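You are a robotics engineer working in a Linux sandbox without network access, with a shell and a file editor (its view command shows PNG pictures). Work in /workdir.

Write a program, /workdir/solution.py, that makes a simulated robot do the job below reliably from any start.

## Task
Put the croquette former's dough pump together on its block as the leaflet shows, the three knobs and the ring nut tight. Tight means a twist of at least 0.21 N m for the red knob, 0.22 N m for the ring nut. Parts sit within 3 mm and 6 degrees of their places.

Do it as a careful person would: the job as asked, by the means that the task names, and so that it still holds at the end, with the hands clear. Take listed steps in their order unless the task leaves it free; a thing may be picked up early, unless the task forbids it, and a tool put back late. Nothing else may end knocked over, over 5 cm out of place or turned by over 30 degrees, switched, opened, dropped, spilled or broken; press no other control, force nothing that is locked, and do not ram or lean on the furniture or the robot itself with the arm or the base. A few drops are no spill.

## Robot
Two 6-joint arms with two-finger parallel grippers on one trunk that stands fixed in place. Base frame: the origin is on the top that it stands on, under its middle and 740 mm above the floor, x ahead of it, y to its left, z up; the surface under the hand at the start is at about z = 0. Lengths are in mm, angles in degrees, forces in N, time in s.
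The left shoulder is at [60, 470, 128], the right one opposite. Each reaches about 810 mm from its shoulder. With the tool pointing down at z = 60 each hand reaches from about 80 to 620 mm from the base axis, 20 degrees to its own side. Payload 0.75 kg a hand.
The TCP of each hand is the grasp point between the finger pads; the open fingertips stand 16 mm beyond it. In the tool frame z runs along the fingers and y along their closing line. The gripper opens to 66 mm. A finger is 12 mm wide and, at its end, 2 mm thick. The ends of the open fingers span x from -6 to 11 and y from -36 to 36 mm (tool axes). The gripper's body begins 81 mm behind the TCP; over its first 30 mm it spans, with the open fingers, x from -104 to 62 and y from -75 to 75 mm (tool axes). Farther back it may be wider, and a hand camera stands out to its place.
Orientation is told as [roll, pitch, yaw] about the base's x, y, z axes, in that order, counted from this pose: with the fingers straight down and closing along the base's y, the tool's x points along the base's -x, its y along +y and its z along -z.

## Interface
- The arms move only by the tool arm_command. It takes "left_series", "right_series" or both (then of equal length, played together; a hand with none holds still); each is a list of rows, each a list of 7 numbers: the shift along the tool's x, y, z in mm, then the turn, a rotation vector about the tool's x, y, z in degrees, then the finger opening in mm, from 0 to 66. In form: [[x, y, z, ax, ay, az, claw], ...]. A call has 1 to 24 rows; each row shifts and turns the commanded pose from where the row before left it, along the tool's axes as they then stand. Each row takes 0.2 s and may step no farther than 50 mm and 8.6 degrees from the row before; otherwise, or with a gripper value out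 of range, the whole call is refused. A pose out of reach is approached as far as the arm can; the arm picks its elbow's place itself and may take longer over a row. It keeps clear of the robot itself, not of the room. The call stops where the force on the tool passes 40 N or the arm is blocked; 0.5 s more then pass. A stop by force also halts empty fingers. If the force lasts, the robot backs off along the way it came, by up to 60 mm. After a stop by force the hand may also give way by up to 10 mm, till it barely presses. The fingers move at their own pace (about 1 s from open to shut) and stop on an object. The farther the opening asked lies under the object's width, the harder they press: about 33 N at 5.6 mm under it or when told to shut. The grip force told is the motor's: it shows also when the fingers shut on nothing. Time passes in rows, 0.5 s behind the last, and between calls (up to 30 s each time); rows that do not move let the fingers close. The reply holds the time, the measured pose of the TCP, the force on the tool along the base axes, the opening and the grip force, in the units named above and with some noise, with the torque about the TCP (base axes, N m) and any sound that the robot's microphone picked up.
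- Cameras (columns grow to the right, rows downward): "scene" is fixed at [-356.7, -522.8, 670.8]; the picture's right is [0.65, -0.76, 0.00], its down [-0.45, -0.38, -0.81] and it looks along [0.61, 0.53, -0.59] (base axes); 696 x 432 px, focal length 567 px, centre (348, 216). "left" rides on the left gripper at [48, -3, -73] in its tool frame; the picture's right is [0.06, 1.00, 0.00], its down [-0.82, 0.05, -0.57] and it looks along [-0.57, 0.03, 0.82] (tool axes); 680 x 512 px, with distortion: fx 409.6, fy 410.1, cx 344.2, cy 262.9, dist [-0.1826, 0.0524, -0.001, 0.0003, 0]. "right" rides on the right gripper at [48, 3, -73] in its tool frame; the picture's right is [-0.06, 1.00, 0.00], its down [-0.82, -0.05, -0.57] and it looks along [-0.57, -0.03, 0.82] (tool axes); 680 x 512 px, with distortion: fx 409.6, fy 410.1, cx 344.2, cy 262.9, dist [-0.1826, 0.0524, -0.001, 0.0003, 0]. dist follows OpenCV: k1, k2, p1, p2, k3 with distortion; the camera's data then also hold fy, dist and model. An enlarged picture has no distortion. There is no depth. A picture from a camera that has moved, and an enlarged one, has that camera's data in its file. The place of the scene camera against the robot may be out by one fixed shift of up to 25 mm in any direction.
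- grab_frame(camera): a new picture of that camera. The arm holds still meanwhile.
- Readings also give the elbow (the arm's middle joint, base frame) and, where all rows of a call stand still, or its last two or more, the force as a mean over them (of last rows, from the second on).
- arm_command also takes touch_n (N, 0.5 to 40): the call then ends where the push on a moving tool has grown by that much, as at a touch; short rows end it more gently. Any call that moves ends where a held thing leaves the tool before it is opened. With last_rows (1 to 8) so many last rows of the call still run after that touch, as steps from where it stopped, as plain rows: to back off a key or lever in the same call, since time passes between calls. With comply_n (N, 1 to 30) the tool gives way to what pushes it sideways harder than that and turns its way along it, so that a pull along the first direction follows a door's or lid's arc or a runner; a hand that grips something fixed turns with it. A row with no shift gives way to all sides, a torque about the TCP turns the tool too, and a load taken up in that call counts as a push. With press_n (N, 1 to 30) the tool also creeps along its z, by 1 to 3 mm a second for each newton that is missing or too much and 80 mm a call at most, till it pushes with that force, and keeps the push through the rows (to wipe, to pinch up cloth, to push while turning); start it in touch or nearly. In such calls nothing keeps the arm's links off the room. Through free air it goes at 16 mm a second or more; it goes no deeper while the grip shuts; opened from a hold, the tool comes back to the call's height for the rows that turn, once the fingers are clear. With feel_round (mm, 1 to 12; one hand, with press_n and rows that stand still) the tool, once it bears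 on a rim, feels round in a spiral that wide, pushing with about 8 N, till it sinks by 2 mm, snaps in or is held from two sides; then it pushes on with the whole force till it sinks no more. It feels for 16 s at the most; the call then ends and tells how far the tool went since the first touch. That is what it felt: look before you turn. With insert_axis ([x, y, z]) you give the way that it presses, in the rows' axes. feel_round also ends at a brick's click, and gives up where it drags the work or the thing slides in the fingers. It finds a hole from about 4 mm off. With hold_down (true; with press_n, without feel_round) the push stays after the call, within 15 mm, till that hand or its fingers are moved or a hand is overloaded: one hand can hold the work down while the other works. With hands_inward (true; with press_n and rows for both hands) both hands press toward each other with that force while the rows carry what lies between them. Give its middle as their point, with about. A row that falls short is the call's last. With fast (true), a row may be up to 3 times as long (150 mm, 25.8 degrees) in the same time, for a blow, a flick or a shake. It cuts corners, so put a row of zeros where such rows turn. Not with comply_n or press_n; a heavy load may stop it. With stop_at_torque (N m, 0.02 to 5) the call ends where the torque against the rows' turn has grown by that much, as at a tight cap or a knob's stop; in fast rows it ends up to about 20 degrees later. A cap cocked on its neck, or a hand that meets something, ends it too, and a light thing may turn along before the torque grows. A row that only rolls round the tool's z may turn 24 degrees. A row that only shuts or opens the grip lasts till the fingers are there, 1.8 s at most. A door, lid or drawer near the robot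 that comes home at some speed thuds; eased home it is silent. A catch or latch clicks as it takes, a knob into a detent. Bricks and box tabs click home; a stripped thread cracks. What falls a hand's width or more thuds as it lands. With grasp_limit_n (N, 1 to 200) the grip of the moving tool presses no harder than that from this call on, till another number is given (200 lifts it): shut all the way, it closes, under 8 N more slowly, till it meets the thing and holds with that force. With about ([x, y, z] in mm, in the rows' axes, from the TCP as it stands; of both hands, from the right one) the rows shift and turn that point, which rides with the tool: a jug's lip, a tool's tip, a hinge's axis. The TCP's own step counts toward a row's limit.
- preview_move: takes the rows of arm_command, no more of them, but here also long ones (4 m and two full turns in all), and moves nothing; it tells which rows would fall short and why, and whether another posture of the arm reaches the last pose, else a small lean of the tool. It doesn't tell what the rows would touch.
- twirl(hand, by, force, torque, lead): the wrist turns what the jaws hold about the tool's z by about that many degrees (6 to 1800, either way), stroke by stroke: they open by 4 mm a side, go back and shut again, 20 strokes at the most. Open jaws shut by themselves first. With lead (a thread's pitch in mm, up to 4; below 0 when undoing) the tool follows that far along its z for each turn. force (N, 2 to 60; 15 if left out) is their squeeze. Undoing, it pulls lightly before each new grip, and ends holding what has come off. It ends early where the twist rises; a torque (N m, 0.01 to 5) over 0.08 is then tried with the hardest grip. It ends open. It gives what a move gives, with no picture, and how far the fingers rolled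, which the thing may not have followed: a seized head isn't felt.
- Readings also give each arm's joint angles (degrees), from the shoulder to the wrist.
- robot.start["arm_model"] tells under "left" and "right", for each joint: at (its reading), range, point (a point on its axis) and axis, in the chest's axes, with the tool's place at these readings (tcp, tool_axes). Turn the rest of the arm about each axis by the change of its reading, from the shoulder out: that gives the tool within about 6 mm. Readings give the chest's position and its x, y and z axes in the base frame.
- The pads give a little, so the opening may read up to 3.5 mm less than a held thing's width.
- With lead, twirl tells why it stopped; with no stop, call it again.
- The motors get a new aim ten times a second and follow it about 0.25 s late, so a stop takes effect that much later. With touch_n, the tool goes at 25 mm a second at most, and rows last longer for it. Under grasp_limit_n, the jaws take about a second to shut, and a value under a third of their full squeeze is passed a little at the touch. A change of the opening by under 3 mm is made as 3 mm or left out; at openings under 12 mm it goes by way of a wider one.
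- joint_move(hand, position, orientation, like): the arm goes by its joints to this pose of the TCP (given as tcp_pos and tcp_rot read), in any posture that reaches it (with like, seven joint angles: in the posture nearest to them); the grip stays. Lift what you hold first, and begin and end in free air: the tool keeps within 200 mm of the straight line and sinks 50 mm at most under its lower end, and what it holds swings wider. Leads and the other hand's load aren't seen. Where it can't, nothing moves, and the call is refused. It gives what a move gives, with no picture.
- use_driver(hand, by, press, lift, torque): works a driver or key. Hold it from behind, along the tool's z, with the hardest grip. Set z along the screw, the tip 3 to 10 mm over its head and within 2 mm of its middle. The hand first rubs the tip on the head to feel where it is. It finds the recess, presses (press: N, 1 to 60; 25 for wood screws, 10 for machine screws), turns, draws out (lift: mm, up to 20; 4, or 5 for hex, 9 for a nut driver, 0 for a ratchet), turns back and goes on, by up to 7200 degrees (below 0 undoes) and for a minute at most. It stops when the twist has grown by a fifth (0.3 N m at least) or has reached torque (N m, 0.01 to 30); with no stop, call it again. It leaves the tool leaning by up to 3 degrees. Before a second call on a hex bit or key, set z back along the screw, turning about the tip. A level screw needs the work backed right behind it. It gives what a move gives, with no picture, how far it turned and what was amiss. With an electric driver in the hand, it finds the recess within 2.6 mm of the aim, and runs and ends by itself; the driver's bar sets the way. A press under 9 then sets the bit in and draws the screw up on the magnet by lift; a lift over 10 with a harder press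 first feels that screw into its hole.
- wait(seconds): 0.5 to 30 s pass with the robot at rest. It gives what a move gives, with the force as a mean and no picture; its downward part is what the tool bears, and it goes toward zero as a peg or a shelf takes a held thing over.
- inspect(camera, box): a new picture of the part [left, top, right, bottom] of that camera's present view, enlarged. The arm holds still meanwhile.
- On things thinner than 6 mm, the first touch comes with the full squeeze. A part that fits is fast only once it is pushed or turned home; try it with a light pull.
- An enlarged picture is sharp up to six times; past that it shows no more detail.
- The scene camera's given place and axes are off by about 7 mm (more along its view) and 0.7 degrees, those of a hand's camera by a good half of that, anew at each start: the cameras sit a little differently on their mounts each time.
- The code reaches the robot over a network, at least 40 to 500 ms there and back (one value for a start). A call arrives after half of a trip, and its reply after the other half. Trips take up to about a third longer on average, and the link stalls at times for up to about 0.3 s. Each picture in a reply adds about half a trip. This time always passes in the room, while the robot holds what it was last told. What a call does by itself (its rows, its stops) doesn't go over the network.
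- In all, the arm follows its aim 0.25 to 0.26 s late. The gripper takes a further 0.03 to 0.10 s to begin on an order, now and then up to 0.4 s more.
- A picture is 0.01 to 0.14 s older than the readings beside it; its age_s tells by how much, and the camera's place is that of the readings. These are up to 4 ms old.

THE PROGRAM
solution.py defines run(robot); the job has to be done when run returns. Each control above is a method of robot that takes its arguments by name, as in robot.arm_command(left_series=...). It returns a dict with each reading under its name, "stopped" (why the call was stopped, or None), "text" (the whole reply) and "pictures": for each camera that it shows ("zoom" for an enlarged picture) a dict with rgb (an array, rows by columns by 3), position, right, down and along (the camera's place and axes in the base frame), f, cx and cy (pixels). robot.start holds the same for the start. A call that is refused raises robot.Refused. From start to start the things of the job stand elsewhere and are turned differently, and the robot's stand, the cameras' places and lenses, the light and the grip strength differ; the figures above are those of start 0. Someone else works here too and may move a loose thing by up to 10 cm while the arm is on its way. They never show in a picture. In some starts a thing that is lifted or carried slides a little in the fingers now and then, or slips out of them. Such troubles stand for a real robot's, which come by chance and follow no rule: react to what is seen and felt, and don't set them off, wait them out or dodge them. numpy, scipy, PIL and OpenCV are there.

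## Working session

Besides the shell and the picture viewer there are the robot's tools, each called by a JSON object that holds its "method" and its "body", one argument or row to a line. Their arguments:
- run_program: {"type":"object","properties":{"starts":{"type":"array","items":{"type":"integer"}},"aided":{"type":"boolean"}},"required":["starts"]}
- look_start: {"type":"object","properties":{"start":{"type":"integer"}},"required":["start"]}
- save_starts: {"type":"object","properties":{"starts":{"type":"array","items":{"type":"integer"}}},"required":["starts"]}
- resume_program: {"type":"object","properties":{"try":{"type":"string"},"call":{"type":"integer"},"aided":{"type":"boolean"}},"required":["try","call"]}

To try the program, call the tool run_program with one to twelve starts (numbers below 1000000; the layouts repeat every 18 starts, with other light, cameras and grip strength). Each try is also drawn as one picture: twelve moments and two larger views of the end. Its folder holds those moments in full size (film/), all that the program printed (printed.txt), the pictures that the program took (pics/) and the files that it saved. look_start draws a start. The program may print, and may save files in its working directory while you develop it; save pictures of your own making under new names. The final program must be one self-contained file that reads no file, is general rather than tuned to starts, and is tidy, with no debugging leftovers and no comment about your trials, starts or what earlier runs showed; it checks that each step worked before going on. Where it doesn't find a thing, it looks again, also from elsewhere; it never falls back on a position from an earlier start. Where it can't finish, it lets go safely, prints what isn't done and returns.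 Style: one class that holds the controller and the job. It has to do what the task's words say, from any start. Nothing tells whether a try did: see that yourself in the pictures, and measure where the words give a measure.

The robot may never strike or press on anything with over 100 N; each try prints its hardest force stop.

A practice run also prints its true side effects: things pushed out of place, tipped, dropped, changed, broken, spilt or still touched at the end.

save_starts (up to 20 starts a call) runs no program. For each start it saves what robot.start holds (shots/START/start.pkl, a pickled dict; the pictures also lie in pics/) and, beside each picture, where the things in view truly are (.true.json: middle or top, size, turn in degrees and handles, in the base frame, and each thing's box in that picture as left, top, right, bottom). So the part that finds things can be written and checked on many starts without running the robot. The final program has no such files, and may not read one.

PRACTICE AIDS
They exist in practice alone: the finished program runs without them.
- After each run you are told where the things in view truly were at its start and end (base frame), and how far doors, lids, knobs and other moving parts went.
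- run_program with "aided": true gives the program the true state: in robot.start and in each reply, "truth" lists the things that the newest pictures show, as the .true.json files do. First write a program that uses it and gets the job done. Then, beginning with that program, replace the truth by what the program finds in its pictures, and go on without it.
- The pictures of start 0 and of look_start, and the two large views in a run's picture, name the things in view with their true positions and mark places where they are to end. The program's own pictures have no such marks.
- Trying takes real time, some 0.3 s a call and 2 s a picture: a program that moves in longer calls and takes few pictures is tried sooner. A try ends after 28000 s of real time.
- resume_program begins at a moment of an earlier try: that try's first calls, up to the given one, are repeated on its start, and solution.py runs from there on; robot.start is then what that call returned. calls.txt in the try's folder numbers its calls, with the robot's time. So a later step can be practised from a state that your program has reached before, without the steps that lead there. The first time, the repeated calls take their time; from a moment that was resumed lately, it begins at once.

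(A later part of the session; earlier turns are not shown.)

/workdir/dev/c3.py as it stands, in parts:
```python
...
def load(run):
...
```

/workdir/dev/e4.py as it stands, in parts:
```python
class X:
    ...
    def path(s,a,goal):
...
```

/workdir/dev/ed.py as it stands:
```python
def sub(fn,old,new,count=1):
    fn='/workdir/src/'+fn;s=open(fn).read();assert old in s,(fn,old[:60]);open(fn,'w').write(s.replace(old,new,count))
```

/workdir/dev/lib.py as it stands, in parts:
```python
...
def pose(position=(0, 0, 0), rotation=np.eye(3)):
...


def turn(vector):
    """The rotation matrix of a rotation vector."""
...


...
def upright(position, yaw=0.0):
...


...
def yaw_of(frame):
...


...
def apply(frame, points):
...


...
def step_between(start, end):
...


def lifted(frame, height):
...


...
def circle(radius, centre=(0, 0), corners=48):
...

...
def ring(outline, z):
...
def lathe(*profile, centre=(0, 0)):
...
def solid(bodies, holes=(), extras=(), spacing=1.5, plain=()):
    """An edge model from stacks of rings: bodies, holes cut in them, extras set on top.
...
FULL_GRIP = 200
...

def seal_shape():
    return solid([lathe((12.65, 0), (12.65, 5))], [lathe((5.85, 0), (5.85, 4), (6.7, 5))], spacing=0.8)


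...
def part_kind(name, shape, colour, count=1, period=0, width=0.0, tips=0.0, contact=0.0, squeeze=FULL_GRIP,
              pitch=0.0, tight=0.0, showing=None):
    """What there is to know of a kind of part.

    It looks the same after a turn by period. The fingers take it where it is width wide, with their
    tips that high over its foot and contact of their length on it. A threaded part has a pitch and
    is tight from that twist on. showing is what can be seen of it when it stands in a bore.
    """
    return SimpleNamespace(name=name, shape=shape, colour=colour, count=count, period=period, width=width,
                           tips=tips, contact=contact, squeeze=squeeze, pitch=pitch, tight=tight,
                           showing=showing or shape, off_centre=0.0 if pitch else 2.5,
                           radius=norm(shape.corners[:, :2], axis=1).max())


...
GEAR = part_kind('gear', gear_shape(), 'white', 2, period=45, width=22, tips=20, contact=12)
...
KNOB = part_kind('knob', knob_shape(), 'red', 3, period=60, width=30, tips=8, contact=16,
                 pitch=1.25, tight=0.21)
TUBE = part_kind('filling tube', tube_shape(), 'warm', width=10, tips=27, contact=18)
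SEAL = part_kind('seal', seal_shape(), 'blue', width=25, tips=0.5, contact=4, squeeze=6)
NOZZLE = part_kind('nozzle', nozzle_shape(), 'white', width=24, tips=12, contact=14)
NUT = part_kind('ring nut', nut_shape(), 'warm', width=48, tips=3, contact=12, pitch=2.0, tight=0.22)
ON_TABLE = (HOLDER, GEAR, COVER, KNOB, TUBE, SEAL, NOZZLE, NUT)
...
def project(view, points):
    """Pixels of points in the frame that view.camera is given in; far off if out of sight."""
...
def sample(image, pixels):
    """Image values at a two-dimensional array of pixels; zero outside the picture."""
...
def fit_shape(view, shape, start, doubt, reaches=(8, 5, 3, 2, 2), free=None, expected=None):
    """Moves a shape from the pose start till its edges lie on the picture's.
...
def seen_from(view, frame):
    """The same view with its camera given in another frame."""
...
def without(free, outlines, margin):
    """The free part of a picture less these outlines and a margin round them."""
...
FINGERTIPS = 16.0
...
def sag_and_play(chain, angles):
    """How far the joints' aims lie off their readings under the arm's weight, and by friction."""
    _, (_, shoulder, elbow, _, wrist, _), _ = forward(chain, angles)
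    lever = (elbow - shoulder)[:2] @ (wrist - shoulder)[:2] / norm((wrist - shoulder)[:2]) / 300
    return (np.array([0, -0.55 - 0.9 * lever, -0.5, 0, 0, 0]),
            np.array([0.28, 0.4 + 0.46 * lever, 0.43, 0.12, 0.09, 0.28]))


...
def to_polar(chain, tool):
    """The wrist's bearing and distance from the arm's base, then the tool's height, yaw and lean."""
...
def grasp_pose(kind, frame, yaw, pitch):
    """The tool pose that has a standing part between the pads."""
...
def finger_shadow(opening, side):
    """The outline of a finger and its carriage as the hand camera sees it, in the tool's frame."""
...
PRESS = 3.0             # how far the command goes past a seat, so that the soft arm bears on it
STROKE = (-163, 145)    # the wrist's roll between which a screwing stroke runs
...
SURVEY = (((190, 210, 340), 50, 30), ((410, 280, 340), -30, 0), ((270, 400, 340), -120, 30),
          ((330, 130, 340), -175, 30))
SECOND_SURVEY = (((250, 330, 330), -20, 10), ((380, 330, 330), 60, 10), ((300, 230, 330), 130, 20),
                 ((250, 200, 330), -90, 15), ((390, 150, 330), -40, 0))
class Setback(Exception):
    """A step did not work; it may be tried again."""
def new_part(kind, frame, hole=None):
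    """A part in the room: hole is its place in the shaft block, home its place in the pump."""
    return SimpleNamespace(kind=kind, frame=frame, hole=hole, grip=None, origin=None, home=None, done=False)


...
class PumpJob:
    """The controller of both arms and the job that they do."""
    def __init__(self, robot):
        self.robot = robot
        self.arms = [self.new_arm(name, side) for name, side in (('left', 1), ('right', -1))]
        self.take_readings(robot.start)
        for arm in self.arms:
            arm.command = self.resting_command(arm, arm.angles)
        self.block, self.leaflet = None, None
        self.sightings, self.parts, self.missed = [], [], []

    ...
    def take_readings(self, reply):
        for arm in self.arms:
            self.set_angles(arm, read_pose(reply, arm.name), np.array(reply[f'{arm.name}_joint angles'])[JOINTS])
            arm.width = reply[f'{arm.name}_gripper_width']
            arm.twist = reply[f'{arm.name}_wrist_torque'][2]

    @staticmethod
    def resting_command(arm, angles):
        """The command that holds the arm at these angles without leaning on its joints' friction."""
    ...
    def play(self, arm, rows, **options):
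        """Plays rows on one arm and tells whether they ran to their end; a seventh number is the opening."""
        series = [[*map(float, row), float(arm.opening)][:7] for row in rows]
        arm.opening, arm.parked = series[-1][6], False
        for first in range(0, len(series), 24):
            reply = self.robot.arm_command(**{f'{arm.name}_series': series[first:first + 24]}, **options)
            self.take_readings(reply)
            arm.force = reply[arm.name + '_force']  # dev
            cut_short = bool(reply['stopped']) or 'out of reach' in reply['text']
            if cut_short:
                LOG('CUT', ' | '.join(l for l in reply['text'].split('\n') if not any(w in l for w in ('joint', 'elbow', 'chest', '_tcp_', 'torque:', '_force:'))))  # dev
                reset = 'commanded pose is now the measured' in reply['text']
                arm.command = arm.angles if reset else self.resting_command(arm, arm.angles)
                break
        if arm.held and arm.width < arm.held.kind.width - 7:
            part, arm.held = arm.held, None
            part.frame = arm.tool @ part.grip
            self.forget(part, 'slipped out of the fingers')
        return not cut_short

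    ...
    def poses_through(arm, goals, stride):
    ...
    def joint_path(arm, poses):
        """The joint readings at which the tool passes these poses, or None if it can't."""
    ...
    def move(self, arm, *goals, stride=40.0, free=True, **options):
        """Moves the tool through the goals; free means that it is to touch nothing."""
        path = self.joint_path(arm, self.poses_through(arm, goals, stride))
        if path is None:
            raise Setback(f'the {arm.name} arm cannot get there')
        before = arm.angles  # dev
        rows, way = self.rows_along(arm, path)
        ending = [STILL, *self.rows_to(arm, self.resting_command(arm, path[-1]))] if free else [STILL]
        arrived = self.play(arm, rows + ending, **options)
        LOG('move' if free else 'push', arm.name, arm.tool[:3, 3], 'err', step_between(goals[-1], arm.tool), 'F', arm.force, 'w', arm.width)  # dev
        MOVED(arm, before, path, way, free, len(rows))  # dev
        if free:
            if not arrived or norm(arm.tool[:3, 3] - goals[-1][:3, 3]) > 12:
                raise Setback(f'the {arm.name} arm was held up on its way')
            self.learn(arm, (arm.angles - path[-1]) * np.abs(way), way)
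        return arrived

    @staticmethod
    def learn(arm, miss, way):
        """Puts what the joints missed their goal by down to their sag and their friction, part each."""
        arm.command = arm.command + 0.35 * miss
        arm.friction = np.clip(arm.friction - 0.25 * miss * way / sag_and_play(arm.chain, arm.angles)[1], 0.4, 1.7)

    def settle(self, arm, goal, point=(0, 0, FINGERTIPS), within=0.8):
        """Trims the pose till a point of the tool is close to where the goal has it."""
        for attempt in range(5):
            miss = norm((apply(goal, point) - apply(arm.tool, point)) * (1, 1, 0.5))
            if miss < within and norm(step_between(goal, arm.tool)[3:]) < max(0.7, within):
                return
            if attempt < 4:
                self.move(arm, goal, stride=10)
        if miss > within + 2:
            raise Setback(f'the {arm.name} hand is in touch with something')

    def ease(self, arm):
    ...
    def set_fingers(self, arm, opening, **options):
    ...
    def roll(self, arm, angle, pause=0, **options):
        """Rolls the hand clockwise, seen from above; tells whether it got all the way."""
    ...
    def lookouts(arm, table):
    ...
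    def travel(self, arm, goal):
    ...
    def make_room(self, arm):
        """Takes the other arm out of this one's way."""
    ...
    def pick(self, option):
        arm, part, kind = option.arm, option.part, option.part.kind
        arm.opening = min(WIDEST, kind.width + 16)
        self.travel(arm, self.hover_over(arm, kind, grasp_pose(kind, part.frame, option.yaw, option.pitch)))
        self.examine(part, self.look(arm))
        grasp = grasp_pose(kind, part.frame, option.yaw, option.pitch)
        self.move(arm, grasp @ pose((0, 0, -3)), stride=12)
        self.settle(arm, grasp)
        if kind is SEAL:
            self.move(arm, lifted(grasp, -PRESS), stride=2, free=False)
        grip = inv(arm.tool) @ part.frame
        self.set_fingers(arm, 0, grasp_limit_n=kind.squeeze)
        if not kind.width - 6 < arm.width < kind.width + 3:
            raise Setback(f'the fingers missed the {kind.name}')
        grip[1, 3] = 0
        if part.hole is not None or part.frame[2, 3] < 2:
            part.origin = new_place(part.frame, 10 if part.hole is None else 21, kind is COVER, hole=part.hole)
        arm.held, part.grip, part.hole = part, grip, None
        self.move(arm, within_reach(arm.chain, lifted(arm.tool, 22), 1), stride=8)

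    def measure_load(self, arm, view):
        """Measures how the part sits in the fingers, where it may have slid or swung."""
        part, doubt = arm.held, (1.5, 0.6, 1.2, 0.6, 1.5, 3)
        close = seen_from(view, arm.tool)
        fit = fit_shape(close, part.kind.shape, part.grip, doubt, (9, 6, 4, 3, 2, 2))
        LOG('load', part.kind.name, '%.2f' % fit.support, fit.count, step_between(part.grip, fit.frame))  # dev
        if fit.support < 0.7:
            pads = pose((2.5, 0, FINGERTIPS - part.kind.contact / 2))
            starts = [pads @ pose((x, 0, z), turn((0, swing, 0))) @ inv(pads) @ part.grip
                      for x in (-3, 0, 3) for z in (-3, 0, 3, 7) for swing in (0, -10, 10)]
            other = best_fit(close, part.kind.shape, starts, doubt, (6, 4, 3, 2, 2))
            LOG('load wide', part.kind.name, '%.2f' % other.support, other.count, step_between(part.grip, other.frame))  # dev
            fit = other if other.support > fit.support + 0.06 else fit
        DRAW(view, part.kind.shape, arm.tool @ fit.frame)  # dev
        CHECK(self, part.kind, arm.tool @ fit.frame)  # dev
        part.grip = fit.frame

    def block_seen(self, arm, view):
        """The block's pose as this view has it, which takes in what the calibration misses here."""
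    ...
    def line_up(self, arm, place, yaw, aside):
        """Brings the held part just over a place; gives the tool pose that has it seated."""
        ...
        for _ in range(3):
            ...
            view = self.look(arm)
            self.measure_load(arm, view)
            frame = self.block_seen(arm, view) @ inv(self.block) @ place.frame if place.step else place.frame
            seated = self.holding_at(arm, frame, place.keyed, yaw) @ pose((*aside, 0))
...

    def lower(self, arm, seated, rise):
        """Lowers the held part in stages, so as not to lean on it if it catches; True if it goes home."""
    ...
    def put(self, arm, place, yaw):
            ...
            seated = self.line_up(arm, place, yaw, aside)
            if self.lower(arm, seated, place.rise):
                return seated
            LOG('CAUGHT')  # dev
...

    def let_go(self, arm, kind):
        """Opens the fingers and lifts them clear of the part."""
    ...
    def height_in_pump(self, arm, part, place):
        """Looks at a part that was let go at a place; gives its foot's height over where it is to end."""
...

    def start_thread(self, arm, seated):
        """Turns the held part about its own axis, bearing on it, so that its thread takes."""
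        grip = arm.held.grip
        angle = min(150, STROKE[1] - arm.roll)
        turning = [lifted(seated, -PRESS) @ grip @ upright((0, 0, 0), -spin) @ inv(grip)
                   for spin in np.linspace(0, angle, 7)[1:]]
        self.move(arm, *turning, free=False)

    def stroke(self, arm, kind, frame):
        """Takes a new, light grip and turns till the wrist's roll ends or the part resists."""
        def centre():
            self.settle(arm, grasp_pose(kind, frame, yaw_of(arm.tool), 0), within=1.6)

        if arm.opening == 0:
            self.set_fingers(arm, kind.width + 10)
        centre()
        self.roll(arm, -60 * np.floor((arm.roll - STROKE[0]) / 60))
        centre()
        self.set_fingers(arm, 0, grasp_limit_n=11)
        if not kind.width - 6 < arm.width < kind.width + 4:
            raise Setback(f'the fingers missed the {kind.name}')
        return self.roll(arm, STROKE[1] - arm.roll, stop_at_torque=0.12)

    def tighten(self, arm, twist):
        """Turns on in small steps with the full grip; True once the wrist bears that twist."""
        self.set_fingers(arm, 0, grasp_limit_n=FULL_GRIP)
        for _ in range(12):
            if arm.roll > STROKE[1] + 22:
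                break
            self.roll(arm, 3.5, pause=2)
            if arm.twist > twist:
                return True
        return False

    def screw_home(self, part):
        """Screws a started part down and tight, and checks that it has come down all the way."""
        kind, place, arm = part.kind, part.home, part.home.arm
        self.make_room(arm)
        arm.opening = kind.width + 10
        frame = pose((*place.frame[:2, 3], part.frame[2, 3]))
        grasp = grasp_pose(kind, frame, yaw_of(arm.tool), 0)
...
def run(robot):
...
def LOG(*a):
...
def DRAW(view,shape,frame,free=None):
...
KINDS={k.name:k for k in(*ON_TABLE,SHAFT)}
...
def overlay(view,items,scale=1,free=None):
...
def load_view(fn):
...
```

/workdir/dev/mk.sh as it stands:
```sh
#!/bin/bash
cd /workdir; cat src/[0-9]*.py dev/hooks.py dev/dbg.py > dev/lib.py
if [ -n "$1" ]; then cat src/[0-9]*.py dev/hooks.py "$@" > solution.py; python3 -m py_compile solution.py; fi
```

View /workdir/view/a.png

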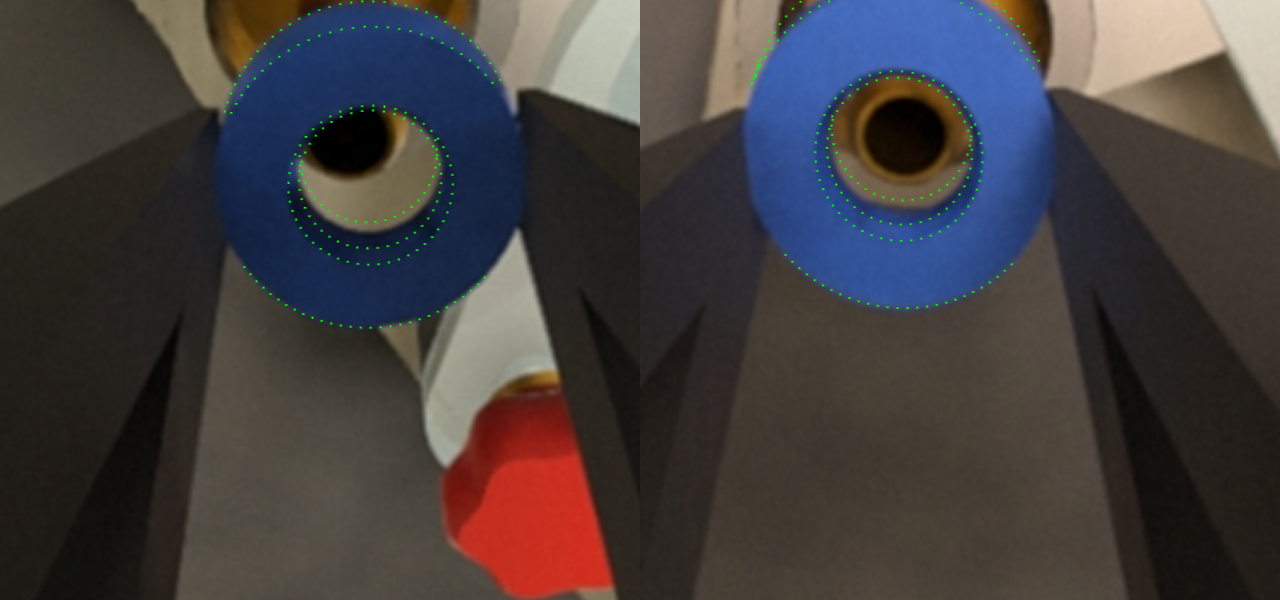

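```bash
cd /workdir/dev && cat > e17.py <<'E'
from ed import sub
# arm
sub('60_arm.py',"""            arm.twist = reply[f'{arm.name}_wrist_torque'][2]
""","""            arm.force = np.array(reply[f'{arm.name}_force'])
            arm.twist = reply[f'{arm.name}_wrist_torque'][2]
""")
sub('60_arm.py',"""            arm.force = reply[arm.name + '_force']  # dev
""","")
sub('60_arm.py',"""                reset = 'commanded pose is now the measured' in reply['text']
                arm.command = arm.angles if reset else self.resting_command(arm, arm.angles)
""","""                arm.command = self.resting_command(arm, arm.angles)
""")
sub('60_arm.py',"""        if free:
            if not arrived or norm(arm.tool[:3, 3] - goals[-1][:3, 3]) > 12:
                raise Setback(f'the {arm.name} arm was held up on its way')
            self.learn(arm, (arm.angles - path[-1]) * np.abs(way), way)
        return arrived

    @staticmethod
    def learn(arm, miss, way):
        \"\"\"Puts what the joints missed their goal by down to their sag and their friction, part each.\"\"\"
        arm.command = arm.command + 0.35 * miss
        arm.friction = np.clip(arm.friction - 0.25 * miss * way / sag_and_play(arm.chain, arm.angles)[1], 0.4, 1.7)
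""","""        if free:
            off = norm(arm.tool[:3, 3] - goals[-1][:3, 3])
            if not arrived or (off > 6 and norm(arm.force) > 8):
                raise Setback(f'the {arm.name} arm was held up on its way')
            self.learn(arm, arm.angles - path[-1], way, off > 6)

    @staticmethod
    def learn(arm, miss, way, far_off):
        \"\"\"Puts what the joints missed their goal by down to their sag and, if it is little, their friction.\"\"\"
        if far_off:
            arm.command = arm.command + 0.85 * miss
        else:
            arm.command = arm.command + 0.3 * miss * np.abs(way)
            play = np.maximum(sag_and_play(arm.chain, arm.angles)[1], 0.4)
            arm.friction = np.clip(arm.friction - 0.08 * miss * way / play, 0.6, 1.4)
""")
sub('60_arm.py',"""        for attempt in range(5):
            miss = norm((apply(goal, point) - apply(arm.tool, point)) * (1, 1, 0.5))
            if miss < within and norm(step_between(goal, arm.tool)[3:]) < max(0.7, within):
                return
            if attempt < 4:
                self.move(arm, goal, stride=10)
        if miss > within + 2:
            raise Setback(f'the {arm.name} hand is in touch with something')
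""","""        for slack in within + 0.15 * np.arange(7):
            miss = norm((apply(goal, point) - apply(arm.tool, point)) * (1, 1, 0.4))
            if miss < slack and norm(step_between(goal, arm.tool)[3:]) < slack:
                return
            self.move(arm, goal, stride=10)
""")
sub('50_kin.py',"np.array([0.28, 0.4 + 0.46 * lever, 0.43, 0.12, 0.09, 0.28]))","np.array([0.26, 0.4 + 0.46 * lever, 0.37, 0.08, 0.05, 0.22]))")
# models
sub('30_models.py',"""def seal_shape():
    return solid([lathe((12.65, 0), (12.65, 5))], [lathe((5.85, 0), (5.85, 4), (6.7, 5))], spacing=0.8)
""","""def seal_shape(squash=(1, 1, 1)):
    wall, hole = lathe((12.65, 0), (12.65, 5)), lathe((5.85, 1), (5.85, 4), (6.7, 5))
    return solid([[rim * squash for rim in wall]], [[rim * squash for rim in hole]], spacing=0.8)
""")
sub('30_models.py',"""              pitch=0.0, tight=0.0, showing=None):""","""              pitch=0.0, turns=0, tight=0.0, showing=None, held=None):""")
sub('30_models.py',"""    tips that high over its foot and contact of their length on it. A threaded part has a pitch and
    is tight from that twist on. showing is what can be seen of it when it stands in a bore.
""","""    tips that high over its foot and contact of their length on it. A threaded part has a pitch, runs
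    down in about so many turns and is tight from that twist on. showing is what can be seen of it
    when it stands in a bore, held its shape between the fingers.
""")
sub('30_models.py',"""pitch=pitch, tight=tight,
                           showing=showing or shape, off_centre""","""pitch=pitch, turns=turns, tight=tight,
                           showing=showing or shape, held=held or shape, off_centre""")
sub('30_models.py',"pitch=1.25, tight=0.21)","pitch=1.25, turns=6, tight=0.21)")
sub('30_models.py',"contact=4, squeeze=6)","contact=4, squeeze=6,\n                 held=seal_shape((1.02, 0.93, 1)))")
sub('30_models.py',"contact=12, pitch=2.0, tight=0.22)","contact=12, pitch=2.0, turns=3,\n                tight=0.22)")
sub('55_misc.py',"grip=None, origin=None, home=None, done=False)","grip=None, origin=None, home=None,\n                           turned=0.0, done=False)")
# hand
sub('70_hand.py',"""        grip = inv(arm.tool) @ part.frame
""","""        grip = inv(arm.tool) @ part.frame
        if not kind.period:
            grip = grip @ upright((0, 0, 0), yaw_of(arm.tool) - yaw_of(part.frame))
""")
s=open('/workdir/src/70_hand.py').read()
a=s.index("        part, doubt = arm.held, (1.5, 0.6");b=s.index("        DRAW(view, part.kind.shape, arm.tool @ fit.frame)")
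s=s[:a]+'''        part, close = arm.held, seen_from(view, arm.tool)
        doubt = (1.5, 0.6, 0.3, 0.5, 0.5, 1) if part.kind is SEAL else (1.5, 0.6, 1.0, 0.6, 1.2, 3)

        def merit(fit):
            change = step_between(part.grip, fit.frame)
            return fit.support - 0.012 * norm(change[:3]) - 0.012 * norm(change[3:5])

        fit = fit_shape(close, part.kind.held, part.grip, doubt, (9, 6, 4, 3, 2, 2))
        LOG('load', part.kind.name, '%.2f' % fit.support, fit.count, step_between(part.grip, fit.frame))  # dev
        if fit.support < 0.68:
            pads = pose((2.5, 0, FINGERTIPS - part.kind.contact / 2))
            starts = [pads @ pose((x, 0, 0) - slide * arm.tool[2, :3], turn((0, swing, 0))) @ inv(pads) @ part.grip
                      for x in (-2.5, 0, 2.5) for slide in (-3, 0, 3, 6, 9) for swing in (0, -9, 9)]
            fit = max([fit, *(fit_shape(close, part.kind.held, start, doubt, (6, 4, 3, 2, 2)) for start in starts)],
                      key=merit)
            LOG('load wide', part.kind.name, '%.2f' % fit.support, fit.count, step_between(part.grip, fit.frame))  # dev
'''+s[b:]
s=s.replace("DRAW(view, part.kind.shape, arm.tool @ fit.frame)","DRAW(view, part.kind.held, arm.tool @ fit.frame)")
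s=s.replace("""        part.grip = fit.frame

""","""        if fit.support > 0.3:
            part.grip = fit.frame
        return fit.support > 0.38

""")
s=s.replace("""            self.measure_load(arm, view)
""","""            if not self.measure_load(arm, view) and place.step:
                raise Setback(f'the {arm.held.kind.name} sits badly in the fingers')
""")
s=s.replace("""            if self.lower(arm, seated, place.rise):
""","""            if self.lower(arm, seated, place.rise) or (place.step is None and place.hole is None):
""")
a=s.index("    def start_thread")
s=s[:a]+'''    def start_thread(self, arm, seated):
        """Turns the held part about its own axis, bearing on it, so that its thread takes."""
        part = arm.held
        part.turned = min(150, STROKE[1] - arm.roll)
        turning = [lifted(seated, -PRESS) @ part.grip @ upright((0, 0, 0), -spin) @ inv(part.grip)
                   for spin in np.linspace(0, part.turned, 7)[1:]]
        self.move(arm, *turning, free=False)

    @staticmethod
    def screwing_pose(arm, part):
        """The tool pose, turned as the hand is now, that grips a part as far down as it has run."""
        step = part.home.step
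        height = max(step.final, step.release - part.kind.pitch * part.turned / 360)
        return grasp_pose(part.kind, pose((*part.home.frame[:2, 3], height)), yaw_of(arm.tool), 0)

    def regrip(self, arm, part, squeeze, within):
        """Opens, turns the wrist back by whole lobes of a knob and grips again, on the part's axis."""
        if arm.opening == 0:
            self.set_fingers(arm, part.kind.width + 10)
        self.settle(arm, self.screwing_pose(arm, part), within=2.0)
        self.roll(arm, -60 * np.floor((arm.roll - STROKE[0]) / 60))
        self.settle(arm, self.screwing_pose(arm, part), within=within)
        self.set_fingers(arm, 0, grasp_limit_n=squeeze)
        if not part.kind.width - 6 < arm.width < part.kind.width + 4:
            raise Setback(f'the fingers missed the {part.kind.name}')

    def screw(self, arm, part, angle, **options):
        before = arm.roll
        arrived = self.roll(arm, angle, **options)
        part.turned += arm.roll - before
        return arrived

    def tighten(self, arm, part, twist):
        """Turns on in small steps with the full grip; True once the wrist bears that twist."""
        self.regrip(arm, part, FULL_GRIP, 1.0)
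        under_load = 0
        while arm.roll < STROKE[1] and under_load < 12:
            self.screw(arm, part, 3.5 if arm.twist > 0.16 else 10, pause=2)
            under_load += arm.twist > 0.22
            if arm.twist > twist:
                return True
        return False

    def run_down(self, arm, part):
        """Screws a part down in quick strokes, and slowly near its seat; True if it gets tight."""
        near_seat = 360 * part.kind.turns - 45
        for _ in range(part.kind.turns + 4):
            if part.turned > near_seat - 20:
                break
            self.regrip(arm, part, 11, 1.6)
            angle = min(near_seat - part.turned, STROKE[1] - arm.roll)
            if not self.screw(arm, part, angle, stop_at_torque=0.12) and self.tighten(arm, part, part.kind.tight + 0.21):
                return True
        return any(self.tighten(arm, part, part.kind.tight + margin) for margin in (0.21, 0.21, 0.18, 0.15))

    def screw_home(self, part):
        """Screws a started part down and tight, and checks that it has come down all the way."""
        kind, place, arm = part.kind, part.home, part.home.arm
        self.make_room(arm)
        arm.opening = kind.width + 10
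        grasp = self.screwing_pose(arm, part)
        if norm(grasp[:2, 3] - arm.tool[:2, 3]) > 4:
            self.travel(arm, lifted(grasp, 32))
        self.move(arm, grasp, stride=12)
        tight = self.run_down(arm, part)
        LOG('RUN DOWN', kind.name, tight, part.turned, arm.twist)  # dev
        self.let_go(arm, kind)
        height = self.height_in_pump(arm, part, place)
        part.done = tight and height < 3
        if not part.done:
            part.turned = 360 * (place.step.release - place.step.final - height) / kind.pitch
            if part.turned < 360:
                part.home = None
            raise Setback(f'the {kind.name} did not screw down')
'''
open('/workdir/src/70_hand.py','w').write(s)
E
python3 e17.py && bash mk.sh && cat > seal2.py <<'E'
from lib import *
import lib
lib.LOG=print;lib.DRAW=lib.CHECK=lambda *a:None
job=PumpJob.__new__(PumpJob)
for fn,first in [('016_start4/v053',None),('016_start4/v054','016_start4/v053'),('016_start4/v055','016_start4/v053'),('016_start2/v061',None),('016_start2/v062','016_start2/v061'),('016_start0/v020',None)]:
    v=load_view('/workdir/runs/%s.pkl'%fn);g=load_view('/workdir/runs/%s.pkl'%(first or fn)).held
    kind=KINDS[v.heldkind]
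    g=g@upright((0,0,0),yaw_of(v.tool)-yaw_of(v.tool@g))
    arm=SimpleNamespace(tool=v.tool,held=SimpleNamespace(kind=kind,grip=g));t=time.time()
    print(fn,job.measure_load(arm,v),time.time()-t)
E
python3 seal2.py
```

```text
load seal 0.80 173 [ 0.97  0.8   0.65  0.01  0.9  -0.2 ]
016_start4/v053 True 0.017136335372924805
load seal 0.72 157 [ 0.98  0.8   0.55  0.04  0.84 -0.28]
016_start4/v054 True 0.016364336013793945
load seal 0.28 62 [-0.3   0.26 -0.33  0.21 -0.27  0.11]
load wide seal 0.37 82 [ 1.97  0.43 -0.04 -0.04  0.37 -0.06]
016_start4/v055 False 0.5877130031585693
load seal 0.85 194 [-0.1   0.66  0.18 -0.04  0.09  0.42]
016_start2/v061 True 0.01633286476135254
load seal 0.82 186 [-0.02  0.66  0.12 -0.15  0.04  0.63]
016_start2/v062 True 0.01618194580078125
load shaft 0.68 49 [-0.33 -0.26  0.75  0.26 -0.14 -0.17]
016_start0/v020 True 0.019766569137573242
```

```bash
cd /workdir/dev && cat > load1.py <<'E'
from lib import *
import lib,re
out=[]
lib.LOG=lambda *a:out.append(' '.join(map(str,a)));lib.DRAW=lib.CHECK=lambda *a:None
job=PumpJob.__new__(PumpJob)
for fn in sorted(glob.glob('/workdir/runs/%s_*/v*.pkl'%sys.argv[1])):
    d=pickle.load(open(fn,'rb'))
    if d['held'] is None: continue
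    v=load_view(fn);g=v.held
    kind=KINDS[v.heldkind]
    if not kind.period: g=g@upright((0,0,0),yaw_of(v.tool)-yaw_of(v.tool@g))
    arm=SimpleNamespace(tool=v.tool,held=SimpleNamespace(kind=kind,grip=g));out.clear()
    ok=job.measure_load(arm,v)
    if len(out)>1: print(fn[14:],ok,*out)
E
python3 load1.py 016; cat fake3.py | head -70
```

```text
016_start0/v021.pkl True load shaft 0.65 57 [-1.4  -0.39  0.76 -0.08 -1.26  0.34] load wide shaft 0.87 62 [-3.24 -0.66 -3.84  0.62 -8.68 -0.5 ]
016_start1/v029.pkl True load gear 0.26 123 [ 0.08 -0.13  0.98  0.58  1.21 -0.14] load wide gear 0.46 246 [1.96 0.09 5.85 1.23 0.08 1.08]
016_start2/v062.pkl True load seal 0.41 97 [ 1.1   0.24 -0.55  0.07 -0.11  0.28] load wide seal 0.81 184 [ 2.18  0.26 -3.06 -0.2   8.95  0.54]
016_start2/v068.pkl True load ring nut 0.58 200 [ 0.92  0.74 -0.44 -0.28  0.24 -0.7 ] load wide ring nut 0.59 204 [ 0.98  0.71 -0.51 -0.21  0.35 -0.89]
016_start4/v054.pkl True load seal 0.43 97 [ 0.06 -0.2  -0.05 -0.07  0.26  0.02] load wide seal 0.43 97 [ 0.06 -0.2  -0.05 -0.07  0.26  0.02]
016_start4/v055.pkl False load seal 0.31 76 [ 0.57 -0.11  0.03 -0.03  0.24 -0.14] load wide seal 0.31 76 [ 0.57 -0.11  0.03 -0.03  0.24 -0.14]
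016_start4/v062.pkl True load ring nut 0.64 223 [ 0.47  0.83 -0.4  -0.17  0.42  0.4 ] load wide ring nut 0.66 227 [ 0.47  0.83 -0.4  -0.2   0.4   0.65]
016_start5/v029.pkl True load gear 0.66 303 [-0.46  0.12  0.95 -0.12 -0.06  0.11] load wide gear 0.66 302 [-0.47  0.13  0.4  -0.07 -0.55  0.09]
import sys,pickle,os,json,glob
sys.path.insert(0,'/workdir');os.makedirs('/tmp/fake',exist_ok=True);os.chdir('/tmp/fake')
import solution as S
from solution import *
class Fake:
    class Refused(Exception): pass
    def __init__(s,n):
        s.start=pickle.load(open(f'/workdir/shots/{n}/start.pkl','rb'));s.r=dict(s.start);s.ch={h:arm_chain(s.start,h) for h in('left','right')};s.t=0;s.hint=0;s.strokes=0;s.r['stopped']=None;s.r['text']=''
        s.q={h:np.array(s.r[h+'_joint angles'])[JOINTS] for h in s.ch};s.c={h:s.q[h]+sag_and_play(s.ch[h],s.q[h])[0] for h in s.ch}
    def arm_command(s,**k):
        s.r['stopped']=None
        for h in s.ch:
            rows=k.get(h+'_series',[]);assert len(rows)<=24
            for row in rows:
                assert norm(row[:3])<=50 and (norm(row[3:6])<=8.6 or (norm(row[:5])==0 and abs(row[5])<=24)),row
                c=solve_angles(s.ch[h],forward(s.ch[h],s.c[h])[0]@pose(row[:3],turn(row[3:6])),s.c[h]);assert c is not None,'IK'
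                s.c[h]=c;sag,play=sag_and_play(s.ch[h],s.q[h])
                for _ in range(2): s.q[h]=np.clip(s.q[h],c-sag-play,c-sag+play);sag,play=sag_and_play(s.ch[h],s.q[h])
                s.r[h+'_gripper_width']=row[6] or s.hint;s.t+=.2
            q=np.zeros(7);q[JOINTS]=s.q[h];T=forward(s.ch[h],s.q[h])[0]
            s.r[h+'_joint angles']=q;s.r[h+'_tcp_pos']=T[:3,3];s.r[h+'_tcp_rot']=Rotation.from_matrix(T[:3,:3]@FINGERS_DOWN).as_euler('xyz',degrees=True)
            s.r[h+'_wrist_torque']=[0,0,0.5 if s.strokes==0 else 0.05]
            if 'stop_at_torque' in k and rows:
                s.strokes=(s.strokes+1)%4
                if s.strokes==0: s.r['stopped']='torque';s.r[h+'_wrist_torque']=[0,0,.5]
        s.t+=.5;s.r['t']=s.t;return dict(s.r)
    def preview_move(s,**k): return dict(text='')
S.fit_shape=lambda view,shape,start,*a,**k:SimpleNamespace(frame=start,support=0.9-0.001*start[2,3],count=99)
S.colour_share=lambda *a:1;S.DRAW=S.CHECK=S.STATE=lambda *a:None;S.outlines_of=lambda *a:[]
class Job(PumpJob):
    def look(s,arm): return SimpleNamespace(camera=np.eye(4),free=np.ones((4,4)))
    def pick(s,o):
        s.robot.r.hint=o.part.kind.width;print('  ',o.part.kind.name,o.arm.name[0],'%.1f'%o.cost,o.pitch,'RELAY %s'%o.place.frame[:2,3] if o.place.step is None else '',end=';');super().pick(o)
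    def screw_home(s,p): s.robot.r.hint=p.kind.width;super().screw_home(p)
    def survey(s):
        T={}
        for f in glob.glob(f'/workdir/shots/{s.n}/**/*.true.json',recursive=True):
            d=json.load(open(f))
            for t in (d if isinstance(d,list) else d['things']): T[t['name'],*t['centre']]=t
        inv_={v:KINDS[k] for k,v in TN.items()}
        for t in T.values():
            if t['name']=='leaflet': s.leaflet=upright((*t['centre'][:2],0),t['yaw']+90)@pose((-96,0,0));continue
            k=inv_[t['name']]
            if k is SHAFT: continue
            F=upright((*t['centre'][:2],0),t['yaw']+90*(k is COVER))@pose((-44.5*(k is COVER),0,0));s.parts.append(new_part(k,F))
            if k is HOLDER: s.parts+=[new_part(SHAFT,F@pose(h),h) for h in HOLDER_HOLES]
        def room(b): return min(norm(apply(p.frame,p.kind.shape.rims[:,:3])[:,None,:2]-(BLOCK.rims[::5,:2]+b),axis=2).min() for p in s.parts)
        b=max([(307,3),(307,50),(257,50),(257,0)],key=room);s.block=upright((*b,0));print('start',s.n,b,[k.name for k in ON_TABLE if s.lacking(k)],end=':')
    def search(s,kind): pass
for n in map(int,sys.argv[1:]):
    f=Fake(n);j=Job(Spy(f));j.n=n;t0=time.time();j.work();print('   t',round(f.t),'cpu',round(time.time()-t0))
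```

```bash
cd /workdir/dev && grep -B12 -A8 "picture 29" ../runs/016_start1/out.txt | cut -c1-180; cat > load2.py <<'E'
from lib import *
v=load_view('/workdir/runs/016_start1/v029.pkl');c=seen_from(v,v.tool);g=v.held
res=[]
for x in(-3,0,3):
  for z in(3,6,9):
    for spin in(-15,-7,0,7,15):
        f=fit_shape(c,GEAR.shape,pose((x,0,z))@g@upright((0,0,0),spin),(2,1,2,1,2,4),(6,4,3,2,2));res.append((f.support,f))
res.sort(key=lambda r:-r[0])
for s,f in res[:5]: print(round(s,2),step_between(g,f.frame))
cv2.imwrite('/workdir/view/a.png',np.hstack([overlay(c,[(GEAR.shape,res[0][1].frame)],2)[150:800,380:1000],overlay(c,[],2)[150:800,380:1000]]))
E
python3 load2.py
```

```text
[97 205s] move right [ 116.43 -205.69   76.34] err [ 1.11  1.03 -0.08  0.23 -0.19  0.06] F [0.2, -0.6, -0.6] w 37.6
[98 205s] picture 28 right grain 0.062
[98 205s] examine gear 0.82 586 [ 0.88  0.24  0.11  0.08 -0.07  0.  ]
[98 205s]   truth gear in block [-202.42 -250.57   16.  ] [0.0, 32.0] yaw -28.0 tilt 0 est-true [0.22 0.33 0.11] est tilt 0.1
[99 208s] move right [ 109.9  -200.89   40.45] err [ 0.02 -0.74 -0.17  0.08  0.2   0.19] F [-0.5, -1.2, 0.4] w 37.6
[100 209s] move right [ 111.28 -199.26   37.58] err [ 1.92  0.37 -0.13  0.21 -0.08  0.02] F [0.1, 0.2, -0.2] w 37.6
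[101 210s] move right [ 109.31 -199.34   37.48] err [-0.06  0.3  -0.23  0.02 -0.13  0.04] F [0.3, 0.7, -1.3] w 37.6
[102 212s] fingers 0 20.5
[103 214s] move right [ 108.59 -199.32   58.44] err [-0.11  0.52 -0.92 -0.18  0.11  0.33] F [1.0, 2.3, -1.2] w 20.5
[104 219s] move right [308.77  73.1   96.48] err [ 1.78 -1.95 -2.9  -0.27 -0.02 -0.22] F [0.7, 2.1, -0.2] w 20.5
[105 220s] move right [305.44  73.38  93.84] err [-1.54 -1.66 -1.54 -0.48  0.16  0.12] F [-2.8, -4.8, -0.1] w 20.5
[106 222s] move right [306.71  75.37  95.71] err [-0.28  0.33  0.33  0.03  0.1  -0.09] F [0.6, -0.5, 0.5] w 20.5
[107 222s] picture 29 right grain 0.068
[107 222s] load gear 0.25 117 [ 0.37 -0.07  1.13  0.38  1.99  0.15]
[107 222s] load wide gear 0.46 251 [ 2.61  0.42  5.1   0.23  0.64 -0.59]
[107 222s]   truth gear in block [-1.31 21.34 68.  ] [52.0, 84.0] yaw -73.0 tilt 0 est-true [ 0.98 -0.85  0.62] est tilt 0.7
[107 222s] block here 0.98 204 [ 0.76  0.01  0.17 -0.14 -0.16 -0.01]
[107 222s] miss [-0.95 -0.24 -3.5  -0.48 -0.12  0.54]
[108 226s] move right [308.32  76.56  96.57] err [ 0.09  0.49 -1.51  0.16 -0.01 -0.23] F [1.0, 3.2, -0.9] w 20.5
[109 227s] move right [307.94  74.77  96.61] err [-0.28 -1.3  -1.47 -0.34  0.06 -0.12] F [-1.0, -0.9, -1.4] w 20.5
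[110 228s] move right [307.84  74.87  97.4 ] err [-0.39 -1.21 -0.68 -0.35  0.05  0.18] F [-2.8, -3.2, -0.7] w 20.5
0.76 [ 2.03  0.57  5.45  0.77 -0.24  3.28]
0.75 [2.19 0.58 5.4  0.82 0.09 3.27]
0.75 [2.22 0.57 5.39 0.85 0.15 3.29]
0.51 [2.77 0.45 5.51 0.56 1.22 1.72]
0.46 [ 2.5   0.5   5.1  -2.01  0.43 -8.83]
```

View /workdir/view/a.png

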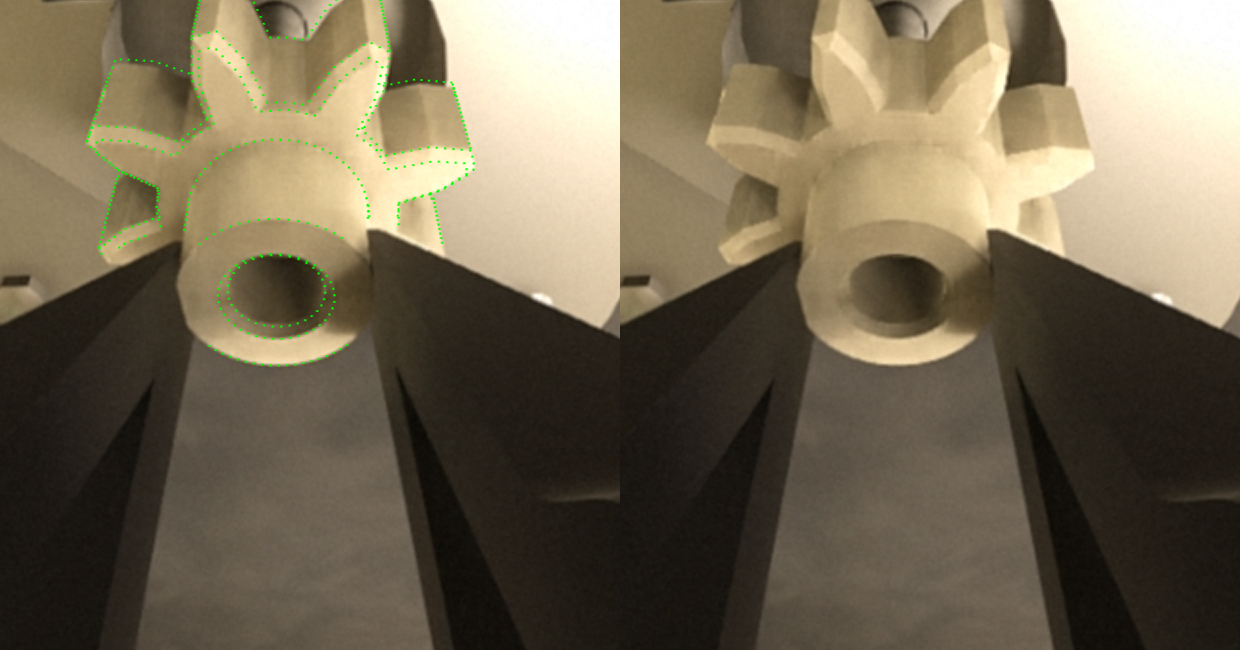

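```bash
cd /workdir/dev && cat > e18.py <<'E'
from ed import sub
s=open('/workdir/src/70_hand.py').read()
a=s.index("        if fit.support < 0.68:");b=s.index("        DRAW(view, part.kind.held")
s=s[:a]+'''        for changes in (product((-2.5, 0, 2.5), (-3, 0, 3, 6, 9), (0, -9, 9), (0,)),
                        product((0,), (-1.5, 1.5), (0, -4, 4), (-8, -4, 4, 8))):
            if fit.support < 0.68:
                fit = max([fit, *(refit(fit.frame, *change) for change in changes)], key=merit)
                LOG('load wide', part.kind.name, '%.2f' % fit.support, fit.count, step_between(part.grip, fit.frame))  # dev
'''+s[b:]
s=s.replace('''        def merit(fit):
''','''        def refit(grip, across, slide, swing, spin):
            pads = pose((2.5, 0, FINGERTIPS - part.kind.contact / 2))
            shift = pose((across, 0, 0) - slide * arm.tool[2, :3], turn((0, swing, 0)))
            start = pads @ shift @ inv(pads) @ grip @ upright((0, 0, 0), spin * bool(part.kind.period))
            return fit_shape(close, part.kind.held, start, doubt, (6, 4, 3, 2, 2))

        def merit(fit):
''').replace("return fit.support > 0.38","return fit.support > 0.42")
open('/workdir/src/70_hand.py','w').write(s)
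E
python3 e18.py && bash mk.sh && python3 load1.py 016 && cat > cover1.py <<'E'
from lib import *
import json
v0=load_view('/workdir/runs/016_start3/v001.pkl')
st=pickle.load(open('/workdir/shots/3/start.pkl','rb'))
job=PumpJob(SimpleNamespace(start=st))
P=[]
for n in range(18):
    T={}
    for f in glob.glob(f'/workdir/shots/{n}/**/*.true.json',recursive=True):
        d=json.load(open(f))
        for t in (d if isinstance(d,list) else d['things']): T[t['name'],*t['centre']]=t
    P+=[(t['centre'][:2]) for t in T.values() if t['name']!='leaflet']
P=np.array(P,float)
def seen(table,pts):
    n=np.zeros(len(pts))
    for arm in job.arms:
        v=load_view('/workdir/runs/016_start3/v001.pkl' if arm.name=='right' else '/workdir/runs/016_start2/v012.pkl')
        u=SimpleNamespace(**{**vars(v),'camera':arm.mount});v.free=without(np.pad(np.ones((504,672),np.float32),4),[project(u,finger_shadow(66,s)) for s in(-1,1)],7)
        for tool in job.lookouts(arm,table):
            v.camera=tool@arm.mount
            box=np.r_[ring(circle(25,corners=6),0),ring(circle(15,corners=6),40)]
            px=project(v,np.c_[pts,np.zeros(len(pts))][:,None]+box)
            n+=(sample(v.free,px)>.99).all(1)&(norm(pts-v.camera[:2,3],axis=1)<420)
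    return n
if __name__=='__main__':
    xs=np.arange(20,660,30);ys=np.arange(510,-1,-30)
    G=np.array([(x,y) for y in ys for x in xs],float)
    for tb in(SURVEY,SECOND_SURVEY):
        n=seen(tb,G).reshape(len(ys),-1).astype(int);H=np.histogram2d(np.abs(P[:,1]),P[:,0],[np.arange(-15,530,30),np.arange(5,670,30)])[0][::-1].astype(int)
        for y,r,h in zip(ys,n,H): print('%4d'%y,' '.join(map(str,r)),'   ',' '.join(str(min(9,k)) if k else '.' for k in h))
        print(np.bincount(seen(tb,P).astype(int)))
        for arm in job.arms: print([(job.joint_path(arm,job.poses_through(arm,[t],40)) is not None,round(to_polar(arm.chain,t)[3])) for t in job.lookouts(arm,tb)])
E
python3 cover1.py
```

```text
016_start0/v021.pkl True load shaft 0.65 57 [-1.4  -0.39  0.76 -0.08 -1.26  0.34] load wide shaft 0.86 62 [-3.33 -0.68 -3.64  0.6  -8.62 -0.28]
016_start1/v029.pkl True load gear 0.26 123 [ 0.08 -0.13  0.98  0.58  1.21 -0.14] load wide gear 0.44 239 [ 2.61  0.38  5.12  0.46  0.66 -0.23] load wide gear 0.76 413 [ 2.09  0.57  5.42  0.81 -0.15  3.28]
016_start2/v062.pkl True load seal 0.41 97 [ 1.1   0.24 -0.55  0.07 -0.11  0.28] load wide seal 0.81 182 [ 2.37  0.29 -3.41 -0.2   9.05  0.79]
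016_start2/v068.pkl True load ring nut 0.58 200 [ 0.92  0.74 -0.44 -0.28  0.24 -0.7 ] load wide ring nut 0.58 200 [ 0.92  0.74 -0.44 -0.28  0.24 -0.7 ] load wide ring nut 0.60 206 [ 1.05  0.75 -0.55 -0.24  0.64 -0.57]
016_start4/v054.pkl True load seal 0.43 97 [ 0.06 -0.2  -0.05 -0.07  0.26  0.02] load wide seal 0.45 102 [ 0.07 -0.23 -0.08 -0.17  0.52 -0.01] load wide seal 0.53 118 [ 1.15 -0.28 -1.54 -0.26  4.71 -0.33]
016_start4/v055.pkl False load seal 0.31 76 [ 0.57 -0.11  0.03 -0.03  0.24 -0.14] load wide seal 0.31 76 [ 0.57 -0.11  0.03 -0.03  0.24 -0.14] load wide seal 0.31 76 [ 0.57 -0.11  0.03 -0.03  0.24 -0.14]
016_start4/v062.pkl True load ring nut 0.64 223 [ 0.47  0.83 -0.4  -0.17  0.42  0.4 ] load wide ring nut 0.65 223 [ 0.44  0.84 -0.36 -0.26  0.25  1.67] load wide ring nut 0.66 223 [ 0.51  0.83 -0.45 -0.22  0.36  2.12]
016_start5/v029.pkl True load gear 0.66 303 [-0.46  0.12  0.95 -0.12 -0.06  0.11] load wide gear 0.66 303 [-0.46  0.12  0.95 -0.12 -0.06  0.11] load wide gear 0.67 306 [-0.43  0.14  0.93 -0.16 -0.03  0.12]
 510 0 0 0 0 0 0 1 2 2 1 1 1 1 1 1 1 2 1 1 1 1 1     . . . . . . . . . . . . . . . . . . . . . .
 480 0 0 0 0 0 1 1 2 2 2 1 1 1 1 1 2 3 2 2 2 1 1     . . . . . . 1 . . . . . . . . . . . . . . .
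 450 0 0 0 0 0 1 2 2 2 2 2 2 2 2 2 3 3 2 2 2 2 1     . . . . . . 1 . 1 2 . 1 1 . . . . . . . . .
 420 0 0 0 0 0 2 2 2 2 2 2 2 2 2 2 3 3 2 2 2 1 1     . . . . . . . . 1 . 1 . . . . . . . . . . .
 390 0 0 0 0 2 2 2 2 2 2 2 2 3 2 1 3 3 2 2 1 1 1     . . . . . . 1 . 2 . . 1 3 . 1 . 1 . . . . .
 360 0 0 0 1 2 2 2 2 2 2 2 2 2 2 3 2 3 2 2 1 1 0     . . . . . . . 1 . . . 1 . 2 2 2 1 . . . . .
 330 0 1 1 1 2 2 2 2 2 2 2 2 1 2 3 3 3 2 2 1 1 0     . . 1 . . 1 . 2 2 1 . . . . . 1 . . . . . .
 300 2 1 1 2 2 2 2 2 2 2 2 2 1 3 3 3 3 1 2 2 1 1     . . . 1 1 . 2 1 2 . 5 2 2 2 2 1 1 . . . . .
 270 1 2 2 3 3 2 2 2 2 2 2 2 1 3 3 3 2 1 1 2 1 1     . . . 1 5 . 1 . 1 1 1 2 1 2 1 2 . . . 1 . .
 240 2 3 3 3 3 3 3 3 3 2 2 2 2 3 2 2 2 1 1 1 1 1     . 1 . 1 1 . 1 1 2 2 1 5 . 1 1 3 . . . 1 . .
 210 2 3 3 3 3 3 3 3 3 3 3 3 2 3 3 3 3 1 1 1 1 1     . 1 1 1 2 . 2 . 2 2 1 2 . . 2 1 . . . . . .
 180 1 2 2 3 3 3 3 3 3 3 3 2 2 3 3 3 3 2 2 2 1 1     . . . . 1 . . 1 3 1 2 6 1 1 4 1 2 . 1 . . .
 150 1 2 2 2 2 3 3 3 3 2 3 2 2 2 3 3 3 3 2 2 1 1     . . 1 . . 1 1 2 4 3 1 2 5 1 4 2 . . . . . .
 120 1 2 3 2 2 2 3 3 2 3 4 2 2 2 2 2 3 3 2 2 1 1     . . 1 1 . 2 1 1 . 2 2 . 3 3 2 1 2 . . . . .
  90 1 1 3 3 3 2 2 1 3 4 4 3 2 2 2 2 2 3 2 1 1 1     . . . 1 1 4 1 1 . 2 1 . . . 4 2 1 . . . . .
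  60 0 1 3 3 3 3 3 3 2 3 4 4 3 1 2 2 2 2 2 1 1 1     . . . . . . . . 1 . 1 . 1 2 1 3 . . . . . .
  30 0 0 2 3 3 4 4 4 5 3 4 4 4 1 2 2 2 2 2 1 2 1     . . . 1 1 1 . . . . . . 2 1 2 1 . . . . . .
   0 0 0 2 2 4 4 4 4 4 6 4 3 2 0 2 2 2 2 2 2 2 2     . . . 2 . . . . . . . . . . 3 1 2 . . . . .
[  0   7 115 100   7   1]
[(True, 93), (True, -1), (True, -76), (True, -111)]
[(True, -93), (True, 2), (True, 76), (True, 111)]
 510 0 1 1 2 2 2 1 2 2 1 1 2 1 1 1 1 1 1 1 1 1 1     . . . . . . . . . . . . . . . . . . . . . .
 480 1 1 1 2 2 2 2 2 2 2 1 1 1 1 1 1 1 1 1 1 1 1     . . . . . . 1 . . . . . . . . . . . . . . .
 450 1 1 1 2 2 2 2 3 2 2 2 1 1 1 1 1 1 1 1 1 0 0     . . . . . . 1 . 1 2 . 1 1 . . . . . . . . .
 420 1 1 1 2 2 2 3 3 3 3 2 1 1 1 1 1 1 3 2 1 1 0     . . . . . . . . 1 . 1 . . . . . . . . . . .
 390 1 1 1 2 2 2 3 3 3 3 3 2 2 2 2 2 3 3 2 1 1 0     . . . . . . 1 . 2 . . 1 3 . 1 . 1 . . . . .
 360 1 1 1 1 2 2 3 3 3 3 3 2 2 2 2 3 3 3 3 3 2 1     . . . . . . . 1 . . . 1 . 2 2 2 1 . . . . .
 330 1 1 1 1 1 1 2 3 3 3 3 2 2 2 2 4 4 4 3 3 2 1     . . 1 . . 1 . 2 2 1 . . . . . 1 . . . . . .
 300 2 2 2 2 2 3 3 3 3 4 4 4 3 3 4 5 4 4 3 2 2 1     . . . 1 1 . 2 1 2 . 5 2 2 2 2 1 1 . . . . .
 270 1 2 2 2 2 3 3 3 3 3 3 4 4 4 4 5 5 5 3 2 2 0     . . . 1 5 . 1 . 1 1 1 2 1 2 1 2 . . . 1 . .
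 240 1 1 1 2 2 3 3 3 3 3 3 3 3 4 5 5 5 4 4 3 2 1     . 1 . 1 1 . 1 1 2 2 1 5 . 1 1 3 . . . 1 . .
 210 1 1 1 1 2 3 3 3 2 2 3 3 3 3 4 5 4 4 3 2 1 1     . 1 1 1 2 . 2 . 2 2 1 2 . . 2 1 . . . . . .
 180 1 0 0 0 1 3 4 3 3 4 3 4 2 3 3 2 4 5 4 2 1 1     . . . . 1 . . 1 3 1 2 6 1 1 4 1 2 . 1 . . .
 150 0 0 1 2 2 3 3 3 4 4 3 3 4 4 2 2 2 3 4 3 1 0     . . 1 . . 1 1 2 4 3 1 2 5 1 4 2 . . . . . .
 120 0 0 1 2 2 3 3 3 4 4 3 4 2 3 3 3 3 3 3 2 2 1     . . 1 1 . 2 1 1 . 2 2 . 3 3 2 1 2 . . . . .
  90 0 0 1 2 3 5 4 4 4 4 4 3 3 2 3 3 3 3 2 2 2 2     . . . 1 1 4 1 1 . 2 1 . . . 4 2 1 . . . . .
  60 0 0 1 2 5 5 5 4 4 4 4 3 3 2 2 2 3 3 2 2 2 2     . . . . . . . . 1 . 1 . 1 2 1 3 . . . . . .
  30 0 1 1 3 4 5 5 5 4 5 4 4 3 3 2 2 2 2 2 2 2 2     . . . 1 1 1 . . . . . . 2 1 2 1 . . . . . .
   0 0 1 2 4 4 4 4 4 6 4 4 4 2 3 2 2 2 2 2 2 2 2     . . . 2 . . . . . . . . . . 3 1 2 . . . . .
[ 0 10 61 94 53 12]
[(True, 14), (True, 78), (False, 174), (True, -31), (False, 4)]
[(True, -14), (True, -78), (False, -174), (True, 31), (False, -4)]
```

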